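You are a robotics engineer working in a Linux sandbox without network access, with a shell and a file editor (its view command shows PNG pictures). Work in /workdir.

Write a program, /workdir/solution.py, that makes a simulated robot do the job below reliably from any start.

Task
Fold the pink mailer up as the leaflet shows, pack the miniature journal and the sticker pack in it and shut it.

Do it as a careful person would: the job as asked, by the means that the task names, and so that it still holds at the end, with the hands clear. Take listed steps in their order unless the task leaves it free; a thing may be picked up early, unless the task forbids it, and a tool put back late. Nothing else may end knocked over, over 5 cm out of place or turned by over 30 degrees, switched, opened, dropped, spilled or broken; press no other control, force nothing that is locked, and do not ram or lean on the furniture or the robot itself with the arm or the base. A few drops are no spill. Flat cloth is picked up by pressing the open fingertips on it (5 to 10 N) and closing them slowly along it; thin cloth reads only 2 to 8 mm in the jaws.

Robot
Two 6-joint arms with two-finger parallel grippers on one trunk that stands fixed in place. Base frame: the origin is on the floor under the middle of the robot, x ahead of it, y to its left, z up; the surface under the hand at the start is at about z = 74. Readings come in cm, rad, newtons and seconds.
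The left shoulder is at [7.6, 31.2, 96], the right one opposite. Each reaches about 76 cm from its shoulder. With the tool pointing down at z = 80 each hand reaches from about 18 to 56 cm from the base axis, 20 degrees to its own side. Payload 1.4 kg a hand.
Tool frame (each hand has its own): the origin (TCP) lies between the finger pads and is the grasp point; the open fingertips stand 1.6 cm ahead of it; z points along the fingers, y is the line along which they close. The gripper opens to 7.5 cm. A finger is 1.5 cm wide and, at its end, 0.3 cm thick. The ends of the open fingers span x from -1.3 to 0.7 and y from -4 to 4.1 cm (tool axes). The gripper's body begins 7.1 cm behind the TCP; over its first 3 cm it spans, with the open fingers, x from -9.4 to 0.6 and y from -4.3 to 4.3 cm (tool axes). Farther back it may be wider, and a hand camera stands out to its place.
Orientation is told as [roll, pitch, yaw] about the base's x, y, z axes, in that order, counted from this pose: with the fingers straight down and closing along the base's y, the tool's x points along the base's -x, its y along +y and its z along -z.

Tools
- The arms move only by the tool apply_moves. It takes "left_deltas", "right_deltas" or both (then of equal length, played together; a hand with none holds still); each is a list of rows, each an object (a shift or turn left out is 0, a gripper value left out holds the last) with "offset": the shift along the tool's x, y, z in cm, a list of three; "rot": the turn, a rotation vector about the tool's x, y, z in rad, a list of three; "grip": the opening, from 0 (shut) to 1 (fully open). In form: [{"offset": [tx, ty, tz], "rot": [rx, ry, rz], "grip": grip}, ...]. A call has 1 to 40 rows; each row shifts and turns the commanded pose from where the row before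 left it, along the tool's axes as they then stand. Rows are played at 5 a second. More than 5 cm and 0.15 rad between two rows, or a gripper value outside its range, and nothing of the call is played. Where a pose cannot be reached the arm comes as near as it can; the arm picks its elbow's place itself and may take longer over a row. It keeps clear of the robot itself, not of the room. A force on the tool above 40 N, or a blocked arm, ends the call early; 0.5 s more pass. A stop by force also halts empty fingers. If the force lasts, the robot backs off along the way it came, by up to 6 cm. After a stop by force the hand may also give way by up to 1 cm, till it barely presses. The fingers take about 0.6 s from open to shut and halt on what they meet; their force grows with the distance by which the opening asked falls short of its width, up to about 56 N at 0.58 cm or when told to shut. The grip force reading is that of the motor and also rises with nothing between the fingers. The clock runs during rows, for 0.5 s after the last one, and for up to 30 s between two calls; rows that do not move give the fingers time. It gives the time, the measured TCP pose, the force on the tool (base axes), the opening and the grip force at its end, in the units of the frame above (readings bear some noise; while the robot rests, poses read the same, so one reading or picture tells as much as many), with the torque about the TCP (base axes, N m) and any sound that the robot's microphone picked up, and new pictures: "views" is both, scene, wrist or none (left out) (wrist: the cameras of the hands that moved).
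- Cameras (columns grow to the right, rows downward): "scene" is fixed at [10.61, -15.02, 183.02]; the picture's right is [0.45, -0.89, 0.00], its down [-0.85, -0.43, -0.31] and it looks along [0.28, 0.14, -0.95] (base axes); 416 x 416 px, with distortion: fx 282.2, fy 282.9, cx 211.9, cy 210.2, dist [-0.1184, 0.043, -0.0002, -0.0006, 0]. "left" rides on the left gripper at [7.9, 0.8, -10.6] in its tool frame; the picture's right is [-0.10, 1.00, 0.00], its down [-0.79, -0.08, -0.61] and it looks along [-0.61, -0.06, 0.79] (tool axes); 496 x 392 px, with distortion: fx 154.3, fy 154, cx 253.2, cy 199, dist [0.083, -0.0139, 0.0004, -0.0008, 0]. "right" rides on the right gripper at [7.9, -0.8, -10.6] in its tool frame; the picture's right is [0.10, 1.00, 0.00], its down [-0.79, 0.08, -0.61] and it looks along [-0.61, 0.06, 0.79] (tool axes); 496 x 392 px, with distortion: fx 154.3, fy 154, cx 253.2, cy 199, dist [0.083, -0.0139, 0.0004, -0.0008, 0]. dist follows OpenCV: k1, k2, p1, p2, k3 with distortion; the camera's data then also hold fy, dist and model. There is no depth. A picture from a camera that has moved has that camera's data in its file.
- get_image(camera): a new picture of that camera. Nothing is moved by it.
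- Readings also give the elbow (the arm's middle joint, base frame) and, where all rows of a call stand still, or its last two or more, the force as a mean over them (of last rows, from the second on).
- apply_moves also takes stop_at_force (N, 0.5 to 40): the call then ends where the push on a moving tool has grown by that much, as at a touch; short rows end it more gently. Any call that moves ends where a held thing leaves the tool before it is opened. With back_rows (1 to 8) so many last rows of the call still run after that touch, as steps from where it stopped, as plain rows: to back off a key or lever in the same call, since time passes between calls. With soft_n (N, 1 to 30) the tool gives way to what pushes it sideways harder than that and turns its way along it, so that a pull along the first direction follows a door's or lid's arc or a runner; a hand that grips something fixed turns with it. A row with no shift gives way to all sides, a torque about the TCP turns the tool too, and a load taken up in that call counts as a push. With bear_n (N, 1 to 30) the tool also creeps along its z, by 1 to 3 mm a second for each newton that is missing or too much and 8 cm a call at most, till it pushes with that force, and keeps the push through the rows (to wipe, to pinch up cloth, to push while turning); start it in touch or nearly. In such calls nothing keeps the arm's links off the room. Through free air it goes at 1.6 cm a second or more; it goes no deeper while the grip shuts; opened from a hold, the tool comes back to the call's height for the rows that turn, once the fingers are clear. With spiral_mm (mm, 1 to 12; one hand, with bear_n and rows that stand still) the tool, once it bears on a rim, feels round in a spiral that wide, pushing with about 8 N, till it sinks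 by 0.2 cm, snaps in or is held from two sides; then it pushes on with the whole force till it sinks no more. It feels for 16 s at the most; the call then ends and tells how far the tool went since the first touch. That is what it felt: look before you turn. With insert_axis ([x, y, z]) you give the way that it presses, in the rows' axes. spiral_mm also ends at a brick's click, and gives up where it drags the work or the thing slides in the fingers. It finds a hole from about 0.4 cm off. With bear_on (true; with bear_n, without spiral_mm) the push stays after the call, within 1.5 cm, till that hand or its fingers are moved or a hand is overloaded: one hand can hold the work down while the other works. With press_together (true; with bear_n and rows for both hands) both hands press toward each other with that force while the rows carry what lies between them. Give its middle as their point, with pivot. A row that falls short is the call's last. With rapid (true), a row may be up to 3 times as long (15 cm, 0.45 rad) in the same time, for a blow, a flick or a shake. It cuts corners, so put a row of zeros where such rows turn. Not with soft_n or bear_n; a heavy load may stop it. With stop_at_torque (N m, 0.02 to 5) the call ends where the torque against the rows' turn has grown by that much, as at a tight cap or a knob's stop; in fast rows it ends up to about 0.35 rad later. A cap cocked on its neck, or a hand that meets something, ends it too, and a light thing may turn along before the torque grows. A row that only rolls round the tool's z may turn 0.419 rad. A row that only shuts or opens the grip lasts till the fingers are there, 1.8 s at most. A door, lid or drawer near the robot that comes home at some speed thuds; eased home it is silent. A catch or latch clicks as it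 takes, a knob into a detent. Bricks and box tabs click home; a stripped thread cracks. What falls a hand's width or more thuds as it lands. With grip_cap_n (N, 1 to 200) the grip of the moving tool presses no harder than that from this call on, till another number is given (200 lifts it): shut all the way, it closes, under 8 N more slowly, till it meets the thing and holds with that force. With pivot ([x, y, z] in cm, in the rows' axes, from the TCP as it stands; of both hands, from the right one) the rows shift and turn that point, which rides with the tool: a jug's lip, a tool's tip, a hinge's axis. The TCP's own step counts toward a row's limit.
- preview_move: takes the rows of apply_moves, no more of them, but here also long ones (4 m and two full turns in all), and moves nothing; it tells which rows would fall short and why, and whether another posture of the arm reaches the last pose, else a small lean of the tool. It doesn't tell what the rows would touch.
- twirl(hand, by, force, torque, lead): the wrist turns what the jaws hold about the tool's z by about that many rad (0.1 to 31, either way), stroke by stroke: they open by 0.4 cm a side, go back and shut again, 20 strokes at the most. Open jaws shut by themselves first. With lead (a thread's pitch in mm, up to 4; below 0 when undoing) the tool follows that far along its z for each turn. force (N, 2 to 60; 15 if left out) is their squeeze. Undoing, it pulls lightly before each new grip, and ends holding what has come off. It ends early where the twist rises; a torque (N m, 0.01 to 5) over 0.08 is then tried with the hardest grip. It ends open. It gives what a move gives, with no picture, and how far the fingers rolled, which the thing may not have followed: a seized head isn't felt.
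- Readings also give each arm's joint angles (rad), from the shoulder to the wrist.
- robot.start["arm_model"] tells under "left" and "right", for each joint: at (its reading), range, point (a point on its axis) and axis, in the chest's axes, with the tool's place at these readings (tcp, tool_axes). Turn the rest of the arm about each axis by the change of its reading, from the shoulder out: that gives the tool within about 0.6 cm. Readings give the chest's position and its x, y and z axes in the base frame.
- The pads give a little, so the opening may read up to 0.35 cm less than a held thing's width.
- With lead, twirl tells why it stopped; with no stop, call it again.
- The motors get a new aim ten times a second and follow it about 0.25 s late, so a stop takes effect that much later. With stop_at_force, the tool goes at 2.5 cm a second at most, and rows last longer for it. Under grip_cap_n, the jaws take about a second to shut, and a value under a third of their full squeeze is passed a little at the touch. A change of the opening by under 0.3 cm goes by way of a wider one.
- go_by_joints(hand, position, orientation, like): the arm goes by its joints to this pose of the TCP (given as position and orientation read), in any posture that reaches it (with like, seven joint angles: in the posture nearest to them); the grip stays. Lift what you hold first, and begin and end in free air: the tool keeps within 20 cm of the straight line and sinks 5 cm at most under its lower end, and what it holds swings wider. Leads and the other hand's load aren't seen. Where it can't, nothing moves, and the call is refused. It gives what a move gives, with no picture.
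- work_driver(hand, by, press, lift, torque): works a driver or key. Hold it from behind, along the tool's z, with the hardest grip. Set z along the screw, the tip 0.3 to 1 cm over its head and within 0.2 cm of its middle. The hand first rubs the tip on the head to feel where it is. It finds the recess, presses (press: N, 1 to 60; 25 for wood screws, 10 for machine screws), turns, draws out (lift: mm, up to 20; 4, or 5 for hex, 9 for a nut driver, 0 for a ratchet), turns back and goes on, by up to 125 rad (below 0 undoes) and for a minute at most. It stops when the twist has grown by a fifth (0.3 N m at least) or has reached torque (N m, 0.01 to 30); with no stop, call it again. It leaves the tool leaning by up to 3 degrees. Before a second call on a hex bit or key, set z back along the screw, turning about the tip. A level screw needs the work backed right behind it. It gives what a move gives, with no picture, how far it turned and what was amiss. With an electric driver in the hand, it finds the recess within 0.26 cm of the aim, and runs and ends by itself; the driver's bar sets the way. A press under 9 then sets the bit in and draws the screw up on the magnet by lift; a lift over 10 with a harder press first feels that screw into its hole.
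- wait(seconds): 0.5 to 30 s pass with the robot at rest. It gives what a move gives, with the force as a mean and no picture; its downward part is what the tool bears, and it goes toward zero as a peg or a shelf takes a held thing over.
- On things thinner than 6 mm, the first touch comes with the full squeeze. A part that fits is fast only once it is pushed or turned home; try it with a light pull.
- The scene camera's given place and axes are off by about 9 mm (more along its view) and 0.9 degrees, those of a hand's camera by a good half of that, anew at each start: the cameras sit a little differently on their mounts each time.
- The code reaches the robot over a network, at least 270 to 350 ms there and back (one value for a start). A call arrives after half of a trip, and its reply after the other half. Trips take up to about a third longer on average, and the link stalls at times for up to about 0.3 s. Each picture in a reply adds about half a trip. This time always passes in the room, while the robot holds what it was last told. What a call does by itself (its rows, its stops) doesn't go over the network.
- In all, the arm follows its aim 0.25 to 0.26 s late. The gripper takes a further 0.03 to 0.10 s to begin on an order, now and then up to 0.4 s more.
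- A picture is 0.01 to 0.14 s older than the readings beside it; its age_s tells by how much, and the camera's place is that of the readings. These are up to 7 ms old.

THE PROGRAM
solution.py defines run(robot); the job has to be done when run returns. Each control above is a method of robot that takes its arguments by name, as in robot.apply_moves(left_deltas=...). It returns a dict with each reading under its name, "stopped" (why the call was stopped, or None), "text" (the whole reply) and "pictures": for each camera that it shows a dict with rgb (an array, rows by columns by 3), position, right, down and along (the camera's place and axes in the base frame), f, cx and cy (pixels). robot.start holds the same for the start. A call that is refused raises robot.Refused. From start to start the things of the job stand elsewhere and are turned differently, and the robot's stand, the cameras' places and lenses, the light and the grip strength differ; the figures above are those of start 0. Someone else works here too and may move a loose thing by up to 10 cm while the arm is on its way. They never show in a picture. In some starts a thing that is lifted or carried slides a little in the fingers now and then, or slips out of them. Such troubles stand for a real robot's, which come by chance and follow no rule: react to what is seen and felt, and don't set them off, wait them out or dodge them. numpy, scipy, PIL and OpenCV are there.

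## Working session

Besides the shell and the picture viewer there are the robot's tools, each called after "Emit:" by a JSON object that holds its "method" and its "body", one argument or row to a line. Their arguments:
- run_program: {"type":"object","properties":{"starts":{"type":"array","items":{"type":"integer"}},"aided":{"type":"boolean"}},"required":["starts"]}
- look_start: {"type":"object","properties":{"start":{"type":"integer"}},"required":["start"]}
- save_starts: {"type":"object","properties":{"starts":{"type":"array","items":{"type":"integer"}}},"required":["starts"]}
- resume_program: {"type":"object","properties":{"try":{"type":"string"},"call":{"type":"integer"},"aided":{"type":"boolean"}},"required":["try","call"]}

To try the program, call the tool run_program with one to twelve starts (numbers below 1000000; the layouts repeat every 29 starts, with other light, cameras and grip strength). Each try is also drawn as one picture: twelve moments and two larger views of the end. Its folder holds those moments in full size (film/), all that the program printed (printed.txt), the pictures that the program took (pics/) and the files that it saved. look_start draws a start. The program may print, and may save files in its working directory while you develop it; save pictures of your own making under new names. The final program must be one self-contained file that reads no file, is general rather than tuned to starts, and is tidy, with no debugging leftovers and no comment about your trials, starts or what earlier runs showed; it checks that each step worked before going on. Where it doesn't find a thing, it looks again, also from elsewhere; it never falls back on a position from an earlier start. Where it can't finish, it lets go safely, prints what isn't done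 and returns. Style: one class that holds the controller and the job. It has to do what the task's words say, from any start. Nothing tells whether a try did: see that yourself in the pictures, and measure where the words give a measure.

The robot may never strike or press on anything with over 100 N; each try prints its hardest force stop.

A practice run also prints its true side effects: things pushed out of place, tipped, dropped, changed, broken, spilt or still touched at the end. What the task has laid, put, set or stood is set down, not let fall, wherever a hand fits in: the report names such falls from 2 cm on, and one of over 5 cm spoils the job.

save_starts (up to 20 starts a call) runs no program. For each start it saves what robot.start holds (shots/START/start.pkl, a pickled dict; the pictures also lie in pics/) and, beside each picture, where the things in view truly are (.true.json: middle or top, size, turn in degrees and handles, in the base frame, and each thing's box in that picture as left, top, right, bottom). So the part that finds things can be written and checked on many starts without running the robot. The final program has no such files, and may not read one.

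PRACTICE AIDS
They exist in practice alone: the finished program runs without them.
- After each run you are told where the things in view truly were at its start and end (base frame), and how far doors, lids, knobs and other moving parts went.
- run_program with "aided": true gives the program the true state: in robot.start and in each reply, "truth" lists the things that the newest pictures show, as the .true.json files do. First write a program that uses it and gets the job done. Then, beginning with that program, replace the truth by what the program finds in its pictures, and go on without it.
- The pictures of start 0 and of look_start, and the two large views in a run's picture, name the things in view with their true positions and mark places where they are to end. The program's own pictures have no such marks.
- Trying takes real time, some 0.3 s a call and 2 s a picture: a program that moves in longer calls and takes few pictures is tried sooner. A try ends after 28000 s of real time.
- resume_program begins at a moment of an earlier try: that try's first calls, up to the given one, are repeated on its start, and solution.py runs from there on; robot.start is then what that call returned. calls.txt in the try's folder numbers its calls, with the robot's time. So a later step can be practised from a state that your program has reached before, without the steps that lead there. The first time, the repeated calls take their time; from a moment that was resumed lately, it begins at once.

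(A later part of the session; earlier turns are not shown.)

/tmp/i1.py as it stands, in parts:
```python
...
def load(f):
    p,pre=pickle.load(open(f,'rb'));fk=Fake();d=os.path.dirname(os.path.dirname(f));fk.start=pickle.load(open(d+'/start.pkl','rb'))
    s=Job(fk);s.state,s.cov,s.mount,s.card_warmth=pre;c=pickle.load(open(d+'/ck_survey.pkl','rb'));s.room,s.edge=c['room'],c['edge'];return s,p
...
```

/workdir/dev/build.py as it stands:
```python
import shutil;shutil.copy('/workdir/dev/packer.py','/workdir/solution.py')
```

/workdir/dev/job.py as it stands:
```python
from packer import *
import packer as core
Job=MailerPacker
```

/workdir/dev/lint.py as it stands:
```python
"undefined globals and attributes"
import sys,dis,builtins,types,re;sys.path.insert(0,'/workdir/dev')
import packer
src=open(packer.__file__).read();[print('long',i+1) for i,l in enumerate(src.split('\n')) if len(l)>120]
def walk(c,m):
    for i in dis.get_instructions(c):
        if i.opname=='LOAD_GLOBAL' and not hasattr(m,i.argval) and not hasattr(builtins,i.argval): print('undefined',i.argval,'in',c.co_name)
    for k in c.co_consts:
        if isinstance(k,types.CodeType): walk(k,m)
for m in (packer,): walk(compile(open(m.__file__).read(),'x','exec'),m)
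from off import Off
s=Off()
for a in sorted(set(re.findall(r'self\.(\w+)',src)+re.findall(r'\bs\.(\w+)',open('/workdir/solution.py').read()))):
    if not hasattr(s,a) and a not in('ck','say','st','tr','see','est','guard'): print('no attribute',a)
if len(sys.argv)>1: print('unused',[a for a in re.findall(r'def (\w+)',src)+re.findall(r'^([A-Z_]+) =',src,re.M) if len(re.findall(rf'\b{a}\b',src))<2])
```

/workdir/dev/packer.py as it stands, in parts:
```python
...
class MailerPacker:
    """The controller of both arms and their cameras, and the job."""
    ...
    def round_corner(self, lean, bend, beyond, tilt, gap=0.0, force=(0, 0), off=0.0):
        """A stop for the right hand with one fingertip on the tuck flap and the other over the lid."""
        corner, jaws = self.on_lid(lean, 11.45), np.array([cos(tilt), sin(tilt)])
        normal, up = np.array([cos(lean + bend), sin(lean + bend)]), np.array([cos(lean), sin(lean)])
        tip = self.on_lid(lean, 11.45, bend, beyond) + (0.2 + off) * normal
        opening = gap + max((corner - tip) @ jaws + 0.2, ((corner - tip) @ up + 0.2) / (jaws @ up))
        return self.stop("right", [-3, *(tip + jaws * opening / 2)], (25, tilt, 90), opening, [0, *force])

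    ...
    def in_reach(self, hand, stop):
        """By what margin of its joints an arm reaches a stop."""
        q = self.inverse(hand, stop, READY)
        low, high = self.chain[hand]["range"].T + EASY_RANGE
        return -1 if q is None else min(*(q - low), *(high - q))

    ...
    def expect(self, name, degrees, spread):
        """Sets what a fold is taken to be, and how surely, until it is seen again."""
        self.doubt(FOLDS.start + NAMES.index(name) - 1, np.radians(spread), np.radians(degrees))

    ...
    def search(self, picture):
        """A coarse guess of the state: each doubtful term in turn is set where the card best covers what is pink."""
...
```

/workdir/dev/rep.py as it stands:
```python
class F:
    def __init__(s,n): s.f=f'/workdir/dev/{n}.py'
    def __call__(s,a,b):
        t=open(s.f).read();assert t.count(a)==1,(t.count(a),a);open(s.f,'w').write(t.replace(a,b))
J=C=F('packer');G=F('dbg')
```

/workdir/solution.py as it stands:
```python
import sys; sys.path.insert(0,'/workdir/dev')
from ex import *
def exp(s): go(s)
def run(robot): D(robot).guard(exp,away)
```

View /workdir/runs/108_start132/film.png

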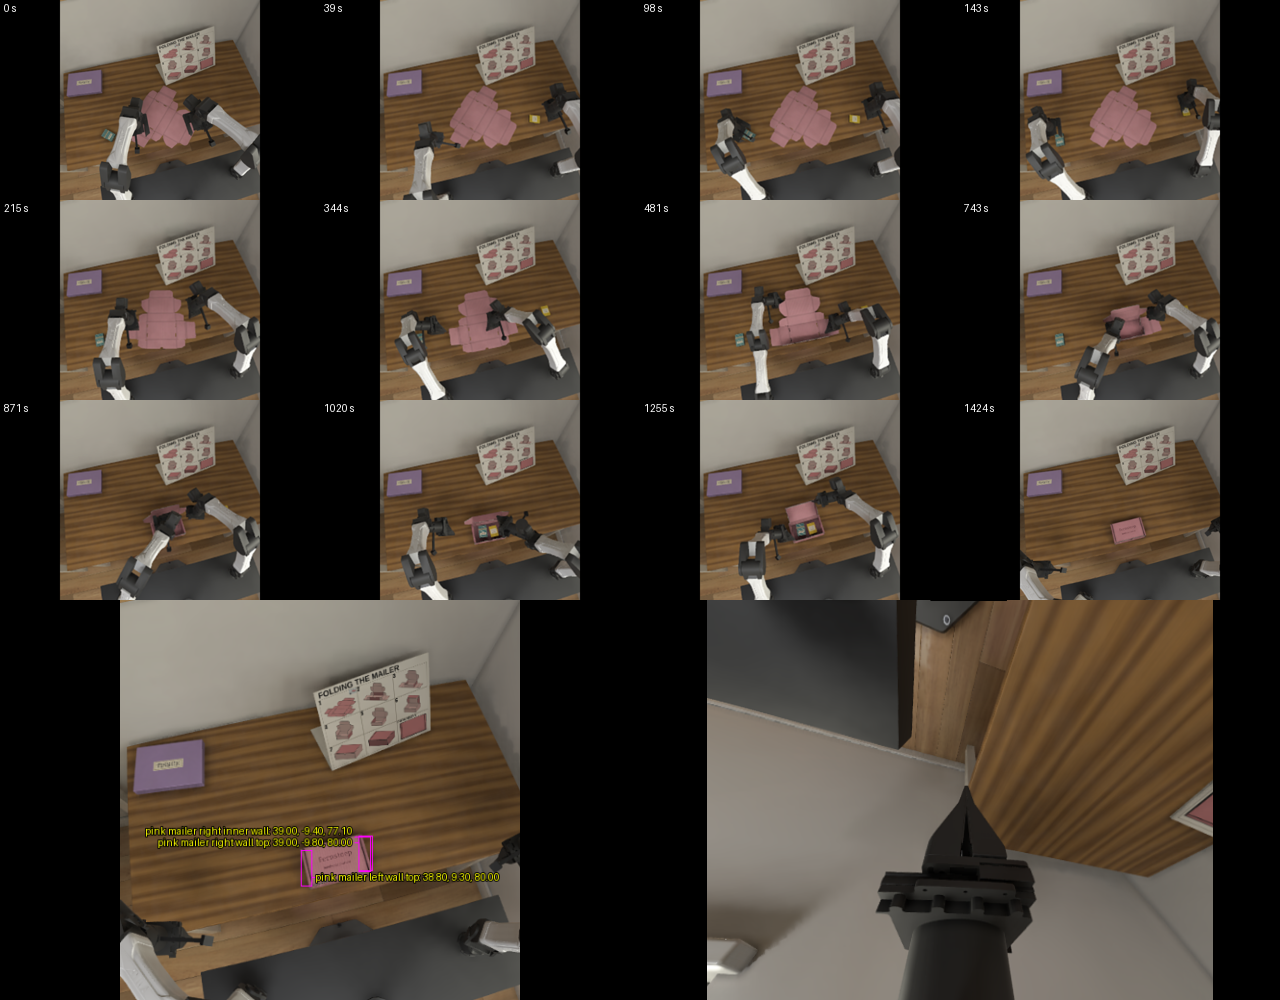

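```bash
cd /workdir; sed -n '/def shut_lid/,/def lean/p' dev/packer.py;  W=150 dev/R 108_start16 "CK wingR" "CK shut" | grep -E "bend_tuck|track" | sed -E 's/ L\(.*\|/ |/' | head -16; echo; W=400 dev/R 108_start132 "TROUBLE the lid" "CK shut" | sed -E 's/ L\([^|]*\|/ |/; s/ [JP]\([^)]*\)//g' | tail -30 | cut -c1-150
```

```text
    def shut_lid(self):
        """Leads the tuck flap in behind the front wall and presses the lid home; the left hand braces the back wall."""
        self.centre_tray()
        if 15 < self.lean() < 70:
            self.raise_lid()
        way_in = self.stop("left", [21, 4, 9], (50, 0, 0)), self.brace(17, 2.5), self.brace(gap=1.5)
        self.move("left", *way_in, step=2)
        self.move("left", self.brace(gap=0.3), step=0.4)
        self.swing({"right": self.stop("right", [17, 1, 22], (25, 25, 60), 5)})
        if self.lean() < 70:
            self.bend_tuck()
        else:
            self.move("right", self.over_lid(50, 20, 0), step=2)
        for pose in ((73, 20, 2), (76, 0, 2), (83, -3, 3), (90, -3, 7)):
            self.move("right", self.over_lid(*pose), step=0.5)
        self.move("left", self.brace(), *way_in[::-1], step=1.5)
        self.dwell()
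        self.rise("right", 17)
        self.move("right", self.stop("right", [16, -3, 17], (15, 0, 80)), step=2.5)
        for name, degrees, spread in (("back", 88, 3), ("lid", 75, 25), ("tuck", 75, 15)):
            self.expect(name, degrees, spread)
        self.check("lid", 82, LID_VIEW)

    def bend_tuck(self):
        """Brings the lid down with its flap bent far enough to pass the front wall, making up for the hand's lag."""
        above, lag = self.round_corner(self.lean(), self.fold("tuck"), 4.3, 20, 1.3, off=1), np.zeros(3)
        self.move("right", shifted(above, 3 * Z), step=2)
        self.move("right", above)
        self.settle("right", 0.25)
        self.expect("lid", 40, 30)
        for back, *pose in SHUTTING:
            self.expect("back", back, 2)
            stop, brace = self.round_corner(*pose), self.brace(force=np.interp(pose[0], [0, 45], [0, 2.5]))
            for _ in range(3):
                self.move_both({"right": [shifted(stop, lag)], "left": [brace]}, step=0.5)
                miss = stop.place - self.where("right")[0]
                lag = np.clip(lag + 0.7 * miss, -2, 2)
                if np.linalg.norm(miss) < 0.45:
                    break

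    def raise_lid(self):
        """Stands the lid up again, by a finger under its flap, after the flap has missed the front wall."""
        def on_top(x, z, force=0):
            return self.stop("left", [x, -4.3, z], (55, 0, 0), 0, -force * Z)

        def under(lean, x=6, force=0):
            push = [0, force * cos(lean), force * sin(lean)]
            return self.reaching("right", [x, *self.on_lid(lean, 11.45, 75, 3.2)], (60, 20, 90), 0, push)

        lean = self.lean() + 4
        for name, degrees, spread in (("back", 87, 3), ("lid", 8, 15), ("tuck", 55, 12)):
            self.expect(name, degrees, spread)
        self.swing({"left": on_top(17, 10), "right": under(lean, 17)})
        self.move("left", on_top(9.1, 7.5), on_top(9.1, 6.2), on_top(9.1, 6.2, 14))
        self.move("right", under(lean), *[under(a, force=1.5) for a in np.linspace(lean - 15, -45, 6)])
        self.dwell()
        self.move("right", under(-20), under(0), under(15), under(15, 17), step=1.5)
        self.move("left", on_top(9.1, 6.2), on_top(9.1, 8), on_top(17, 10))
        self.may_have_slid(2)
        self.fold_tuck()

    def round_corner(self, lean, bend, beyond, tilt, gap=0.0, force=(0, 0), off=0.0):
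        """A stop for the right hand with one fingertip on the tuck flap and the other over the lid."""
        corner, jaws = self.on_lid(lean, 11.45), np.array([cos(tilt), sin(tilt)])
        normal, up = np.array([cos(lean + bend), sin(lean + bend)]), np.array([cos(lean), sin(lean)])
        tip = self.on_lid(lean, 11.45, bend, beyond) + (0.2 + off) * normal
        opening = gap + max((corner - tip) @ jaws + 0.2, ((corner - tip) @ up + 0.2) / (jaws @ up))
        return self.stop("right", [-3, *(tip + jaws * opening / 2)], (25, tilt, 90), opening, [0, *force])

    def over_lid(self, lean, tilt, force):
        """A stop for the right hand with one fingertip pressing on the lid."""
        push = [0, -force * cos(lean), -force * sin(lean)]
        return self.stop("right", [-3, *self.on_lid(lean, 9.3, -90, 0.4)], (25, tilt, 90), 3.7, push, finger=1)

    def brace(self, x=3.5, gap=0.0, force=0):
        """A stop for the left hand behind the back wall."""
        stop = self.stop("left", [x, 5.9 + 4 * cos(self.fold("back")) + gap, 4], (62, -8, 0), 0, -force * Y)
        return self.touching(stop, "left", -Y)

    def on_lid(self, lean, along, bend=0, beyond=0):
        """The y and z of a spot along the lid, or beyond it on the tuck flap, with the lid leaning forwards."""
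        back = self.fold("back")
        return (np.array([5.9 + 5.9 * cos(back), 0.15 + 5.9 * sin(back)]) + along * np.array([-sin(lean), cos(lean)])
                + beyond * np.array([-sin(lean + bend), cos(lean + bend)]))

    def lean(self):
[450] track glance:1111 l 0.93 (38.9 0.1 0.3 -90.6) F=94~1 B=85~1 lid=1~2 tuck=62~1 Lw=98~1 Rw=98~2
[451] track glance:1111 r 0.95 (38.9 -0.2 0.2 -90.7) F=94~0 B=84~1 lid=1~2 tuck=62~1 Lw=98~1 Rw=98~2
[455] bend_tuck:1026 R(-3.1 7.3 24.5) e(-0.1 0.4 -0.1) w5.02/0.1
[456] bend_tuck:1027 R(-3.0 7.2 21.6) e(-0.0 0.3 -0.0) w5.02/0.1
[458] bend_tuck:1034 R(-2.9 4.4 19.3) f(0 0 -2) w5.08/0.1 | lid=9 tuck=82
[459] bend_tuck:1034 R(-3.0 2.6 17.6) f(0 0 -3) w4.65/0.1 | B=89 lid=12 tuck=97
[460] bend_tuck:1034 R(-2.9 1.5 16.4) e(0.2 0.9 0.6) f(0 0 -3) w4.09/0.0 | B=91 tuck=111
[461] bend_tuck:1034 R(-2.9 1.0 15.9) e(0.2 1.0 0.5) f(0 0 -3) w4.09/0.0 | lid=15 tuck=114
[462] bend_tuck:1034 R(-3.0 -0.6 14.2) e(0.2 1.5 1.6) f(-2 2 -7) w3.53/3.4 | lid=27 tuck=121
[463] bend_tuck:1034 R(-2.9 -1.3 12.9) e(0.3 1.1 1.0) f(-1 2 -6) w3.50/1.9 | lid=34 tuck=124
[464] bend_tuck:1034 R(-3.0 -2.7 10.2) e(0.3 0.7 0.2) f(0 1 -3) w3.33/3.2 | lid=53 tuck=126
[465] bend_tuck:1034 R(-2.8 -2.6 10.5) e(0.5 0.6 -0.2) f(0 1 -2) w3.27/2.1 L(-3.4 6.2 4.0) e(0.1 -0.3 0.0) f(-1 -2 0)
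[466] bend_tuck:1034 R(-2.9 -2.5 10.8) e(0.5 0.5 -0.3) w3.30/2.2 | J(40.5 3.4 1.2 87.0 0.0) lid=50 tuck=129
[467] bend_tuck:1034 R(-2.9 -2.9 9.9) e(0.6 0.7 0.0) w3.20/1.9 | M(39.7 -0.3 0.1 -90.0 0.0) P(40.1 -3.6 1.1
[468] bend_tuck:1034 R(-2.9 -3.3 9.1) e(0.7 0.9 0.3) f(-1 0 -3) w3.27/3.6 | lid=60
[469] bend_tuck:1034 R(-3.0 -3.8 8.1) e(0.7 0.7 0.0) f(-1 0 -2) w3.76/4.5 | lid=68 tuck=121

[531] shut_lid:1006 L(-3.5 8.2 4.1)
[532] shut_lid:1007 L(-3.5 7.0 4.1)
[533] shut_lid:1008 R(17.1 1.1 22.0) w5.04/0.1
[534] bend_tuck:1026 R(-3.2 6.3 24.7) w5.04/0.2
[535] bend_tuck:1027 R(-2.9 6.2 21.7) w5.04/0.1
[536] settle:1260 R(-3.1 6.3 21.9) e(-0.1 -0.1 0.3) w5.04/0.2
[537] settle:1260 R(-3.4 6.7 21.7) e(-0.4 0.3 0.2) w5.04/0.0
[538] settle:1260 R(-2.9 6.2 21.5) w5.04/0.0
[539] bend_tuck:1034 R(-2.7 3.6 18.9) e(0.3 -0.8 -0.4) f(0 1 -2) w5.04/0.0 | lid=15 tuck=78
[540] bend_tuck:1034 R(-2.6 3.7 18.6) e(0.6 -1.2 -1.0) f(0 1 -2) w5.04/0.1 | tuck=81
[541] bend_tuck:1034 R(-2.9 4.3 19.1) e(0.6 -1.0 -1.0) f(0 1 -2) w5.04/0.1 | lid=11
[542] bend_tuck:1034 R(-2.8 2.6 17.8) e(0.7 -0.9 -0.8) f(-1 1 -3) w4.72/0.1 | lid=19 tuck=89
[543] bend_tuck:1034 R(-2.8 1.1 16.0) e(0.9 -0.6 -0.5) f(-1 2 -3) w4.09/0.1 | lid=28 tuck=104
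[544] bend_tuck:1034 R(-2.8 1.0 16.0) e(1.0 -0.3 -0.3) f(-2 3 -4) w4.09/0.0 L(-3.4 6.7 4.0) f(-1 -2 0)
[545] bend_tuck:1034 R(-2.9 0.7 15.7) e(1.1 -0.4 -0.4) f(-2 3 -4) w4.09/0.1 L(-3.4 6.7 4.1) f(-1 -2 0)
[546] bend_tuck:1034 R(-2.9 -1.3 13.0) e(1.2 -0.6 -0.6) f(-2 4 -5) w3.40/0.5 | lid=46 tuck=114
[547] bend_tuck:1034 R(-3.0 -2.1 11.4) e(1.1 -0.3 -0.2) f(-2 5 -5) w3.35/1.6 | lid=54 tuck=120 Rw=88
[548] bend_tuck:1034 R(-3.1 -2.8 9.8) e(1.1 -0.1 -0.2) f(-3 5 -5) w3.35/2.8 | lid=63
[549] bend_tuck:1034 R(-3.1 -3.3 8.7) e(1.0 -0.0 -0.3) f(-2 4 -5) w3.35/3.7 | lid=71 tuck=116
[550] bend_tuck:1034 R(-3.3 -3.9 8.1) e(0.7 -0.2 -0.4) f(-1 3 -3) w3.76/1.8 | M(39.5 -0.1 0.1 -91.0 0.0) lid=75 tuck=106
[551] shut_lid:1014 R(-3.1 -5.0 8.7) e(-0.1 -0.4 0.2) f(0 0 -3) w3.73/0.4 | M(39.1 -0.1 0.1 -90.0 0.0) tuck=100
[552] shut_lid:1014 R(-3.0 -5.2 8.6) e(-0.0 -0.4 -0.1) w3.71/0.7 | lid=80 tuck=97
[553] shut_lid:1014 R(-3.0 -5.4 7.6) f(0 0 -2) w3.71/0.1 | lid=87 tuck=92
[554] shut_lid:1014 R(-2.9 -5.6 6.3) e(0.1 -0.4 -0.2) f(0 0 -6) w3.71/0.1 | B=88 lid=94 tuck=85
[555] shut_lid:1015 L(-20.9 3.8 9.1)
[556] dwell
[558] shut_lid:1018 R(16.0 -3.0 17.1)
[560] track glance:1111 l 0.98 (37.7 -0.0 0.3 -89.2) F=90~1 B=89~1 lid=99~3 tuck=79~3 Lw=95~1 Rw=99~1
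[561] track glance:1111 r 0.99 (37.7 -0.2 0.3 -89.3) F=90~0 B=88~0 lid=96~1 tuck=81~1 Lw=95~1 Rw=99~1
[561] CK shut t 1414.4
```

```bash
cd /workdir; for r in 108_start16 108_start129 108_start132; do W=400 dev/R $r "CK wingR" "CK shut" | sed -E 's/ L\([^|]*\|/ |/; s/ [JP]\([^)]*\)//g' | tail -10 | cut -c1-150; echo; done; python3 - <<'E'
import pickle
for r in ('108_start132','108_start16'):
    calls=pickle.load(open(f'/workdir/runs/{r}/calls.pkl','rb'))
    for i in range(len(calls)-11,len(calls)-2,2):
        T={t['name']:t for t in calls[i][2].get('truth') or []}
        print(i,calls[i][2].get('heard'),[(k[12:],t['now']) for k,t in T.items() if 'now' in t and k.endswith(('front wall','back wall','lid','flap','wing'))])
E
```

```text
[472] play:1310 | tuck=103
[472] shut_lid:1014 R(-3.2 -4.3 9.3) e(-0.2 0.6 0.6) f(1 -2 -2) w3.66/0.0
[473] shut_lid:1014 R(-3.1 -4.6 7.9) e(-0.2 0.5 0.2) f(1 -2 -2) w3.66/0.3 | lid=80 tuck=98
[474] shut_lid:1014 R(-3.0 -4.9 6.3) e(-0.0 0.4 -0.2) f(1 -1 -5) w3.66/0.1 | M(39.4 -0.4 0.2 -90.0 0.0) lid=91 tuck=89
[475] shut_lid:1015 L(-20.8 3.9 9.0)
[476] dwell
[478] shut_lid:1018 R(16.3 -3.2 17.3)
[480] track glance:1111 l 0.99 (38.2 -0.1 0.2 -90.1) F=90~1 B=92~1 lid=89~4 tuck=87~2 Lw=98~1 Rw=98~2
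[481] track glance:1111 r 0.98 (38.2 -0.4 0.2 -90.2) F=89~0 B=91~0 lid=86~0 tuck=89~0 Lw=98~1 Rw=97~2
[481] CK shut t 1176.4

[435] shut_lid:1014 R(-3.0 -4.4 9.1) e(0.0 0.2 0.5) f(-1 0 -4) w3.69/0.7 | lid=66 tuck=103
[436] shut_lid:1014 R(-3.1 -4.3 9.4) e(-0.1 0.6 0.7) f(-1 -1 -5) w3.69/0.5
[437] shut_lid:1014 R(-3.1 -4.8 7.9) e(-0.1 0.4 0.2) f(-1 -1 -4) w3.69/0.3 | M(36.7 -0.6 0.1 -91.0 0.0) lid=79 tuck=98
[438] shut_lid:1014 R(-2.5 -5.2 6.2) e(0.5 0.1 -0.3) f(-1 0 -7) w3.69/0.2 | M(36.4 -0.9 0.1 -90.0 0.0) lid=91 tuck=89
[439] shut_lid:1015 L(-20.9 4.0 9.1)
[440] dwell
[442] shut_lid:1018 R(16.1 -2.9 17.2) f(-1 0 -2)
[444] track glance:1111 l 0.97 (35.9 -0.5 0.2 -89.0) F=89~1 B=93~0 lid=85~1 tuck=91~1 Lw=97~1 Rw=100~1
[445] track glance:1111 r 0.96 (35.9 -0.7 0.2 -89.1) F=89~0 B=92~0 lid=85~0 tuck=90~0 Lw=97~1 Rw=100~1
[445] CK shut t 1105.3

[551] shut_lid:1014 R(-3.1 -5.0 8.7) e(-0.1 -0.4 0.2) f(0 0 -3) w3.73/0.4 | M(39.1 -0.1 0.1 -90.0 0.0) tuck=100
[552] shut_lid:1014 R(-3.0 -5.2 8.6) e(-0.0 -0.4 -0.1) w3.71/0.7 | lid=80 tuck=97
[553] shut_lid:1014 R(-3.0 -5.4 7.6) f(0 0 -2) w3.71/0.1 | lid=87 tuck=92
[554] shut_lid:1014 R(-2.9 -5.6 6.3) e(0.1 -0.4 -0.2) f(0 0 -6) w3.71/0.1 | B=88 lid=94 tuck=85
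[555] shut_lid:1015 L(-20.9 3.8 9.1)
[556] dwell
[558] shut_lid:1018 R(16.0 -3.0 17.1)
[560] track glance:1111 l 0.98 (37.7 -0.0 0.3 -89.2) F=90~1 B=89~1 lid=99~3 tuck=79~3 Lw=95~1 Rw=99~1
[561] track glance:1111 r 0.99 (37.7 -0.2 0.3 -89.3) F=90~0 B=88~0 lid=96~1 tuck=81~1 Lw=95~1 Rw=99~1
[561] CK shut t 1414.4

552 None [('back wall', 87.6), ('tuck flap', 91.7), ('lid', 87.4), ('front wall', 91.1), ('left lid wing', 93.5), ('right lid wing', 88.8)]
554 None [('front wall', 91.1), ('tuck flap', 85.2), ('lid', 94.1), ('left lid wing', 93.5), ('back wall', 88.2), ('right lid wing', 89.1)]
556 None [('lid', 94.1), ('left lid wing', 93.5), ('front wall', 91.1), ('tuck flap', 85.2), ('back wall', 88.2), ('right lid wing', 89.1)]
558 None [('right lid wing', 89.1), ('left lid wing', 93.5), ('lid', 94.1)]
560 None [('right lid wing', 89.1), ('left lid wing', 93.5), ('lid', 94.1), ('back wall', 88.2)]
472 None [('back wall', 91.3), ('tuck flap', 98.1), ('lid', 80.0), ('front wall', 89.7), ('left lid wing', 96.4), ('right lid wing', 96.3)]
474 None [('lid', 90.9), ('tuck flap', 88.7), ('front wall', 89.0), ('left lid wing', 96.4), ('back wall', 91.3), ('right lid wing', 96.3)]
476 None [('lid', 90.9), ('left lid wing', 96.4), ('front wall', 89.0), ('tuck flap', 88.7), ('back wall', 91.3), ('right lid wing', 96.3)]
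478 None [('left lid wing', 96.4), ('right lid wing', 96.3)]
480 None [('left lid wing', 96.4), ('right lid wing', 96.3), ('lid', 90.9)]
```

```bash
cd /workdir; cat dev/off.py | head -20; python3 - <<'E'
import sys,pickle;sys.path.insert(0,'dev')
import numpy as np,packer as P
class R: pass
d=pickle.load(open('runs/108_start132/ck_wingR.pkl','rb'));r=R();r.start=d.pop('_start');s=P.MailerPacker(r);s.__dict__.update(d)
for bx,by,yaw in ((36,0,0),(39,0,0),(42,0,0),(39,3,8),(39,-3,-8)):
    s.state[P.PLACING]=[bx,by,P.AHEAD+np.radians(yaw)];s.expect('back',88,1)
    print(bx,by,[round(s.in_reach('right',s.round_corner(*row)),2) for row in ((-5,60,4.3,20,1.3),(3,76,4.1,20,.8),(10,90,3.9,20,.5),(10,90,3.9,15,.8),(11,106,3.7,15,.9),(11,106,3.7,10,.9),(11,106,3.7,5,.9),(20,108,3.7,17,.2),(36,116,3.5,28,0))])
E
for r in runs/10[678]_start*; do echo -n "${r:5} "; sed -n '/CK wingR/,$p' $r/log.txt | grep bend_tuck | sed -E 's/ L\([^|]*\|/ |/' | grep -oE " f\([^)]*\)" | awk '{gsub(/[f()]/,"");if($3<m)m=$3}END{printf "%d/%d\n",m,NR}'; done | paste - - - - -
```

```text
"""Offline previewer: perfect tracking, clearance of the hands to panels, table and each other."""
import os
os.environ['OMP_NUM_THREADS']='1';os.environ['OPENBLAS_NUM_THREADS']='1'
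import sys,pickle;sys.path.insert(0,'/workdir/dev')
from job import *
from scipy.spatial import ConvexHull
np.set_printoptions(precision=2,suppress=True,linewidth=200);A=np.array;rad=np.radians
class Fake:
    Refused=RuntimeError
    def __init__(s,n=1): s.start=pickle.load(open(f'/workdir/shots/{n}/start.pkl','rb'))
def sect(z,x0,t): return [[x,y,z] for x in (x0,.68) for y in (0,t)]
F1=A(sect(1.6,-.5,.165)+sect(-1.07,-3.2,.63))-TIP;F2=A(sect(-1.07,-3.2,.63)+sect(-5.2,-9.4,2.3)+sect(-7,-9.4,2.3))-TIP
BODY=A([[x,y,z] for x in(-9.4,.6) for y in(-5,5) for z in(-6.5,-10)])-TIP
EQ=[ConvexHull(p).equations for p in (F1,F2,BODY)]
def seg(P,a,b):
    a,b=A(a,float),A(b,float);u=np.clip((P-a)@(b-a)/((b-a)@(b-a)),0,1);return np.linalg.norm(P-a-u[:,None]*(b-a),axis=1)
class Off(Job):
    def __init__(s,x=39,y=0,yaw=-90):
        s.aim=None;Job.__init__(s,Fake());s.state[:120]=0;s.state[BOX]=[x,y,74,0,0,rad(yaw)];s.log=[]
        g=np.mgrid[-25:25:.3,-15:30:.3].reshape(2,-1).T;o=s.panel_map[((g[:,1]+15)*20+.5).astype(int),((g[:,0]+25)*20+.5).astype(int)]
36 0 [np.float64(0.73), np.float64(0.83), np.float64(0.91), np.float64(0.81), np.float64(0.84), np.float64(0.75), np.float64(0.64), np.float64(0.95), np.float64(0.76)]
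39 0 [np.float64(0.68), np.float64(0.79), np.float64(0.87), np.float64(0.76), np.float64(0.8), np.float64(0.69), np.float64(0.57), np.float64(0.91), np.float64(0.84)]
42 0 [np.float64(0.61), np.float64(0.73), np.float64(0.83), np.float64(0.7), np.float64(0.74), np.float64(0.62), np.float64(0.48), np.float64(0.86), np.float64(0.94)]
39 3 [np.float64(0.61), np.float64(0.73), np.float64(0.83), np.float64(0.7), np.float64(0.73), np.float64(0.61), np.float64(0.47), np.float64(0.86), np.float64(0.91)]
39 -3 [np.float64(0.73), np.float64(0.83), np.float64(0.9), np.float64(0.81), np.float64(0.84), np.float64(0.75), np.float64(0.65), np.float64(0.95), np.float64(0.79)]
106_start103 -6/12	106_start105 -7/12	106_start112 -7/12	106_start114 -7/12	106_start124 0/0
106_start126 -7/13	106_start15 -7/13	106_start16 0/0	106_start17 -10/14	106_start19 -7/12
107_start112 -8/13	107_start114 -6/9	107_start124 -10/14	107_start126 -8/14	107_start16 -9/15
107_start19 -7/14	108_start114 -6/13	108_start124 -10/12	108_start129 -6/12	108_start130 -5/14
108_start131 -7/11	108_start132 -19/30	108_start133 -5/12	108_start134 -5/12	108_start135 -7/13
108_start16 -7/10				
```

```bash
cd /workdir; python3 - <<'E'
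import pickle,glob,numpy as np,re
for d in sorted(glob.glob('runs/108_*')):
    calls=pickle.load(open(d+'/calls.pkl','rb'));log=open(d+'/log.txt').read()
    F=[(round(float(np.linalg.norm(c[2][h+'_contact_force']))),i+1,h[0]) for i,c in enumerate(calls) for h in ('left','right') if h+'_contact_force' in c[2]]
    out={}
    for f,i,h in sorted(F)[::-1]:
        m=re.search(rf'\[{i}\] \. (\w+)',log)
        if m and f>24: out.setdefault(h+m.group(1),f)
    print(d[9:],dict(list(out.items())[:5]))
calls=pickle.load(open('runs/108_start135/calls.pkl','rb'))
for i in range(236,245): print(i+1,calls[i][2]['left_contact_force'],calls[i][2]['left_width'])
E
cd dev; python3 - <<'E'
from rep import *
J('''SHUTTING = [(84, 3, 76, 4.1, 20, 0.8, (-0.3, -2.5)), (87, 10, 90, 3.9, 20, 0.5, (0.3, -3.5)),
            (90, 20, 105, 3.7, 25, 0.2, (1.8, -3.7)), (90, 36, 116, 3.5, 30, 0, (2.8, -4)),
            (90, 50, 120, 3.4, 36, 0, (3, -3.5)), (90, 60, 119, 3.2, 42, 0, (2.8, -3)),
            (90, 66, 116, 3, 42, 0, (2.6, -3)), (90, 70, 110, 2.8, 38, 0, (2, -2.5))]
''','''SHUTTING = [(84, 3, 76, 4.1, 16, 0.8, (-0.3, -2.5)), (87, 9, 90, 3.9, 11, 0.8, (0.3, -3.5)),
            (89, 11, 104, 3.7, 6, 1, (1, -3.6)), (90, 22, 108, 3.7, 15, 0, (0.8, -3.7)),
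            (90, 36, 115, 3.5, 27, 0, (2, -4)), (90, 50, 120, 3.4, 36, 0, (3, -3.5)),
            (90, 60, 119, 3.2, 42, 0, (2.8, -3)), (90, 66, 116, 3, 42, 0, (2.6, -3)),
            (90, 70, 110, 2.8, 38, 0, (2, -2.5))]
''')
E
cd ..; dev/X 108_start132 wingR <<'E'
def exp(s): go(s,'shut','shut')
E
```

```text
start114 {'rfold_back': 27, 'rpress': 26, 'rfold_front': 26, 'rcrank_front': 26, 'lseat_tabs': 25}
start124 {'rpress': 32, 'rfold_back': 31, 'rdwell': 29, 'rfold_front': 29, 'rseat_tabs': 28}
start129 {'rdwell': 30, 'rfold_back': 30, 'rpress': 30, 'rseat_tabs': 27, 'rfold_front': 27}
start130 {'lseat_tabs': 30, 'rfold_back': 29, 'rpress': 29, 'rdwell': 28, 'rseat_tabs': 27}
start131 {'lseat_tabs': 28, 'rpress': 28, 'rseat_tabs': 27, 'rfold_back': 26, 'rdwell': 25}
start132 {'rfold_back': 28, 'rfold_front': 28, 'lseat_tabs': 27, 'rdwell': 27, 'rpress': 26}
start133 {'rfold_back': 31, 'rpress': 31, 'rdwell': 29, 'rseat_tabs': 28, 'lseat_tabs': 28}
start134 {'lseat_tabs': 28, 'rfold_back': 28, 'rpress': 28, 'rdwell': 27, 'rseat_tabs': 25}
start135 {'rfold_back': 33, 'rpress': 32, 'rdwell': 31, 'lseat_tabs': 28, 'rfold_front': 28}
start16 {'rfold_back': 29, 'rdwell': 28, 'rpress': 27, 'lseat_tabs': 26, 'rfold_front': 26}
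237 [1.9, -5.6, -5.2] 1.66
238 [1.7, -2.6, 0.3] 0.85
239 [-8.1, 1.1, 24.5] 1.66
240 [-2.4, 2.2, 5.1] 0.85
241 [-8.2, 2.4, 25.8] 0.85
242 [-8.4, 1.3, 26.2] 0.96
243 [-4.9, 1.0, 23.6] 1.55
244 [-3.5, -1.3, 23.6] 1.55
245 [-4.0, -0.7, 23.2] 1.55
```

Emit:
{"method": "resume_program", "body": {
  "try": "108_start132",
  "call": 441,
  "aided": true
}}

```text
start 132: the program ran to its end; ended at 1218 s after 44 calls; force stops 0; side effects: none; picture: runs/109_start132/film.png
truly, at the start (base frame, cm): pink mailer middle [52.5, 5.6, 74.1], turned 137.0 degrees; miniature journal middle [45.4, 37.7, 74.9], turned 140.0 degrees; pink mailer inside top [52.2, 5.3, 74.3], turned 137.0 degrees; sticker pack middle [39.7, -32.8, 74.8], turned -20.0 degrees; pink mailer right inner wall middle [38.4, 18.9, 74.1], turned to 0.0 degrees (shut 90.0, open 0.0); pink mailer right wall top middle [40.8, 16.7, 74.1], turned to 0.0 degrees (shut 90.0, open 0.0); pink mailer right outer wall middle [43.1, 14.4, 74.1], turned to -0.0 degrees (shut 90.0, open 0.0); pink mailer right back ear middle [37.7, 7.6, 74.1], turned to 0.0 degrees (shut 90.0, open 0.0); pink mailer tuck flap middle [34.7, -13.2, 74.1], turned to -0.0 degrees (shut 90.0, open 0.0); pink mailer right front ear middle [49.6, 20.3, 74.1], turned to -0.0 degrees (shut 90.0, open 0.0); pink mailer lid middle [40.4, -7.2, 74.1], turned to -0.0 degrees (shut 90.0, open 0.0); pink mailer right lid wing middle [32.4, 0.2, 74.1], turned to 0.0 degrees (shut 90.0, open 0.0); pink mailer left lid wing middle [48.3, -14.7, 74.1], turned to 0.0 degrees (shut 90.0, open 0.0); pink mailer back wall middle [46.4, -0.8, 74.1], turned to -0.0 degrees (shut 90.0, open 0.0); pink mailer front wall middle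 [58.5, 12.0, 74.1], turned to 0.0 degrees (shut 90.0, open 0.0); pink mailer left back ear middle [55.3, -9.0, 74.1], turned to 0.0 degrees (shut 90.0, open 0.0)
truly, at the end (base frame, cm): pink mailer right wall top middle [39.2, -9.9, 80.0], turned to 91.1 degrees (shut 90.0, open 0.0); pink mailer left wall top middle [39.1, 9.1, 80.0], turned to 91.2 degrees (shut 90.0, open 0.0); pink mailer right outer wall middle [39.2, -10.3, 77.1], turned to 89.5 degrees (shut 90.0, open 0.0); pink mailer right inner wall middle [39.1, -9.6, 77.1], turned to 88.2 degrees (shut 90.0, open 0.0); pink mailer left outer wall middle [39.1, 9.4, 77.1], turned to 89.5 degrees (shut 90.0, open 0.0); pink mailer right lid wing middle [39.1, -8.9, 77.7], turned to 96.4 degrees (shut 90.0, open 0.0); pink mailer left inner wall middle [39.1, 8.7, 77.1], turned to 88.1 degrees (shut 90.0, open 0.0); pink mailer left lid wing middle [39.1, 8.1, 77.6], turned to 93.7 degrees (shut 90.0, open 0.0); pink mailer lid middle [39.1, -0.4, 79.8], turned to 91.0 degrees (shut 90.0, open 0.0); pink mailer back wall middle [45.0, -0.4, 77.1], turned to 91.3 degrees (shut 90.0, open 0.0); pink mailer tuck flap middle [33.5, -0.4, 77.0], turned to 88.6 degrees (shut 90.0, open 0.0); pink mailer front wall middle [33.2, -0.4, 77.1], turned to 89.1 degrees (shut 90.0, open 0.0); leaflet middle [85.3, -26.1, 87.3], turned -79.0 degrees
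truly, parts that move: pink mailer right inner wall turns from 90 (shut) to 0 (open) degrees: 0 at the start, 0 to 111.6 on the way, 88.2 at the end; pink mailer right wall top turns from 90 (shut) to 0 (open) degrees: 0 at the start, 0 to 93.4 on the way, 91.1 at the end; pink mailer right outer wall turns from 90 (shut) to 0 (open) degrees: -0 at the start, -0.1 to 90.5 on the way, 89.5 at the end; pink mailer right back ear turns from 90 (shut) to 0 (open) degrees: 0 at the start, -10.9 to 165.9 on the way, 89.5 at the end; pink mailer tuck flap turns from 90 (shut) to 0 (open) degrees: -0 at the start, -0 to 128.8 on the way, 88.6 at the end; pink mailer right front ear turns from 90 (shut) to 0 (open) degrees: -0 at the start, -12.6 to 141.4 on the way, 89.5 at the end; pink mailer lid turns from 90 (shut) to 0 (open) degrees: -0 at the start, -15.7 to 91 on the way, 91 at the end; pink mailer right lid wing turns from 90 (shut) to 0 (open) degrees: 0 at the start, 0 to 164.6 on the way, 96.4 at the end
```

```bash
cd /workdir; W=400 dev/R 109_start132 "BEGIN" "CK shut" | sed -E 's/ L\([^|]*\|/ |/; s/ [JP]\([^)]*\)//g' | grep -E "bend_tuck|shut_lid|TEXT" | cut -c1-140 | tail -24
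```

```text
[454] shut_lid:1007 L(-3.5 8.2 4.1)
[455] shut_lid:1008 L(-3.5 7.0 4.0)
[456] shut_lid:1009 R(16.9 1.0 22.0) w4.97/0.0 | tuck=58
[457] bend_tuck:1027 R(-3.1 6.9 24.9) w5.08/0.2
[458] bend_tuck:1028 R(-2.9 6.9 22.0) e(0.1 -0.1 0.3) w5.08/0.0
[462] bend_tuck:1035 R(-2.9 3.9 19.0) e(0.1 -0.4 -0.1) f(0 0 -2) w5.06/0.1 | lid=9 tuck=81
[463] bend_tuck:1035 R(-2.8 2.8 17.2) e(0.2 -0.4 -0.2) f(0 1 -3) w4.95/0.3 | B=88 lid=12 tuck=96
[464] bend_tuck:1035 R(-2.9 3.1 16.4) f(0 1 -4) w4.95/0.1 | tuck=108
[465] bend_tuck:1035 R(-2.9 0.9 15.4) e(0.3 0.3 0.4) f(-1 1 -5) w3.91/2.9 | B=91 lid=16 tuck=114
[466] bend_tuck:1035 R(-2.9 0.8 15.3) e(0.4 0.4 0.6) f(-1 1 -6) w3.91/2.7 L(-3.4 6.3 3.9)
[467] bend_tuck:1035 R(-3.0 -0.8 13.6) e(0.4 0.6 0.9) f(-2 3 -7) w3.62/3.4 | lid=29 tuck=122
[468] bend_tuck:1035 R(-3.0 -1.0 13.3) e(0.4 0.6 0.9) f(-2 2 -7) w3.60/2.7 L(-3.4 6.3 3.9) f(-1 -2 0)
[469] bend_tuck:1035 R(-3.0 -2.2 11.2) e(0.4 0.7 1.0) f(-2 4 -7) w3.47/0.4 | lid=44 tuck=129
[470] TEXT stopped in row 4 (right hand): the held thing left the tool; the commanded pose is now the measured one
[471] bend_tuck:1035 R(-3.3 -3.2 9.4) e(0.1 0.5 0.7) f(-1 3 -4) w3.28/3.2 L(-3.4 6.0 4.2) e(0.1 -0.5 0.2)
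[472] bend_tuck:1035 R(-3.3 -3.5 9.0) e(-0.1 0.6 1.0) f(-1 3 -4) w3.28/4.0 | lid=62
[473] bend_tuck:1035 R(-3.2 -4.0 7.9) e(-0.2 0.2 0.6) f(-1 3 -4) w3.40/4.0 | lid=70 tuck=120
[474] bend_tuck:1035 R(-3.2 -4.0 7.9) e(-0.3 0.1 0.4) f(-1 3 -4) w3.38/3.3 L(-3.3 6.1 4.3) e(0.2 -0.5 0.3)
[475] shut_lid:1015 R(-3.4 -4.5 9.1) e(-0.4 0.2 0.6) f(-1 1 -5) w3.71/0.3 | M(39.5 0.0 0.1 -90.0 0.0) lid=66 tuck=104
[476] shut_lid:1015 R(-3.3 -4.7 9.2) e(-0.3 0.2 0.5) f(-1 0 -4) w3.71/1.4 | lid=71
[477] shut_lid:1015 R(-3.3 -5.0 7.9) e(-0.3 0.2 0.2) f(0 0 -4) w3.71/0.5 | lid=80 tuck=98
[478] shut_lid:1015 R(-2.9 -5.6 6.3) f(0 1 -7) w3.69/0.2 | M(39.1 -0.4 0.1 -90.0 0.0) lid=91 tuck=89
[479] shut_lid:1016 L(-20.8 3.9 9.1)
[482] shut_lid:1019 R(15.7 -2.8 17.4) e(-0.3 0.3 0.4) f(0 1 -4)
```

```bash
cd /workdir; python3 dev/lint.py 1; python3 dev/build.py; cmp dev/packer.py solution.py && cp solution.py dev/packer_110.py; wc -l solution.py
```

```text
unused ['__init__', 'run']
1867 solution.py
```

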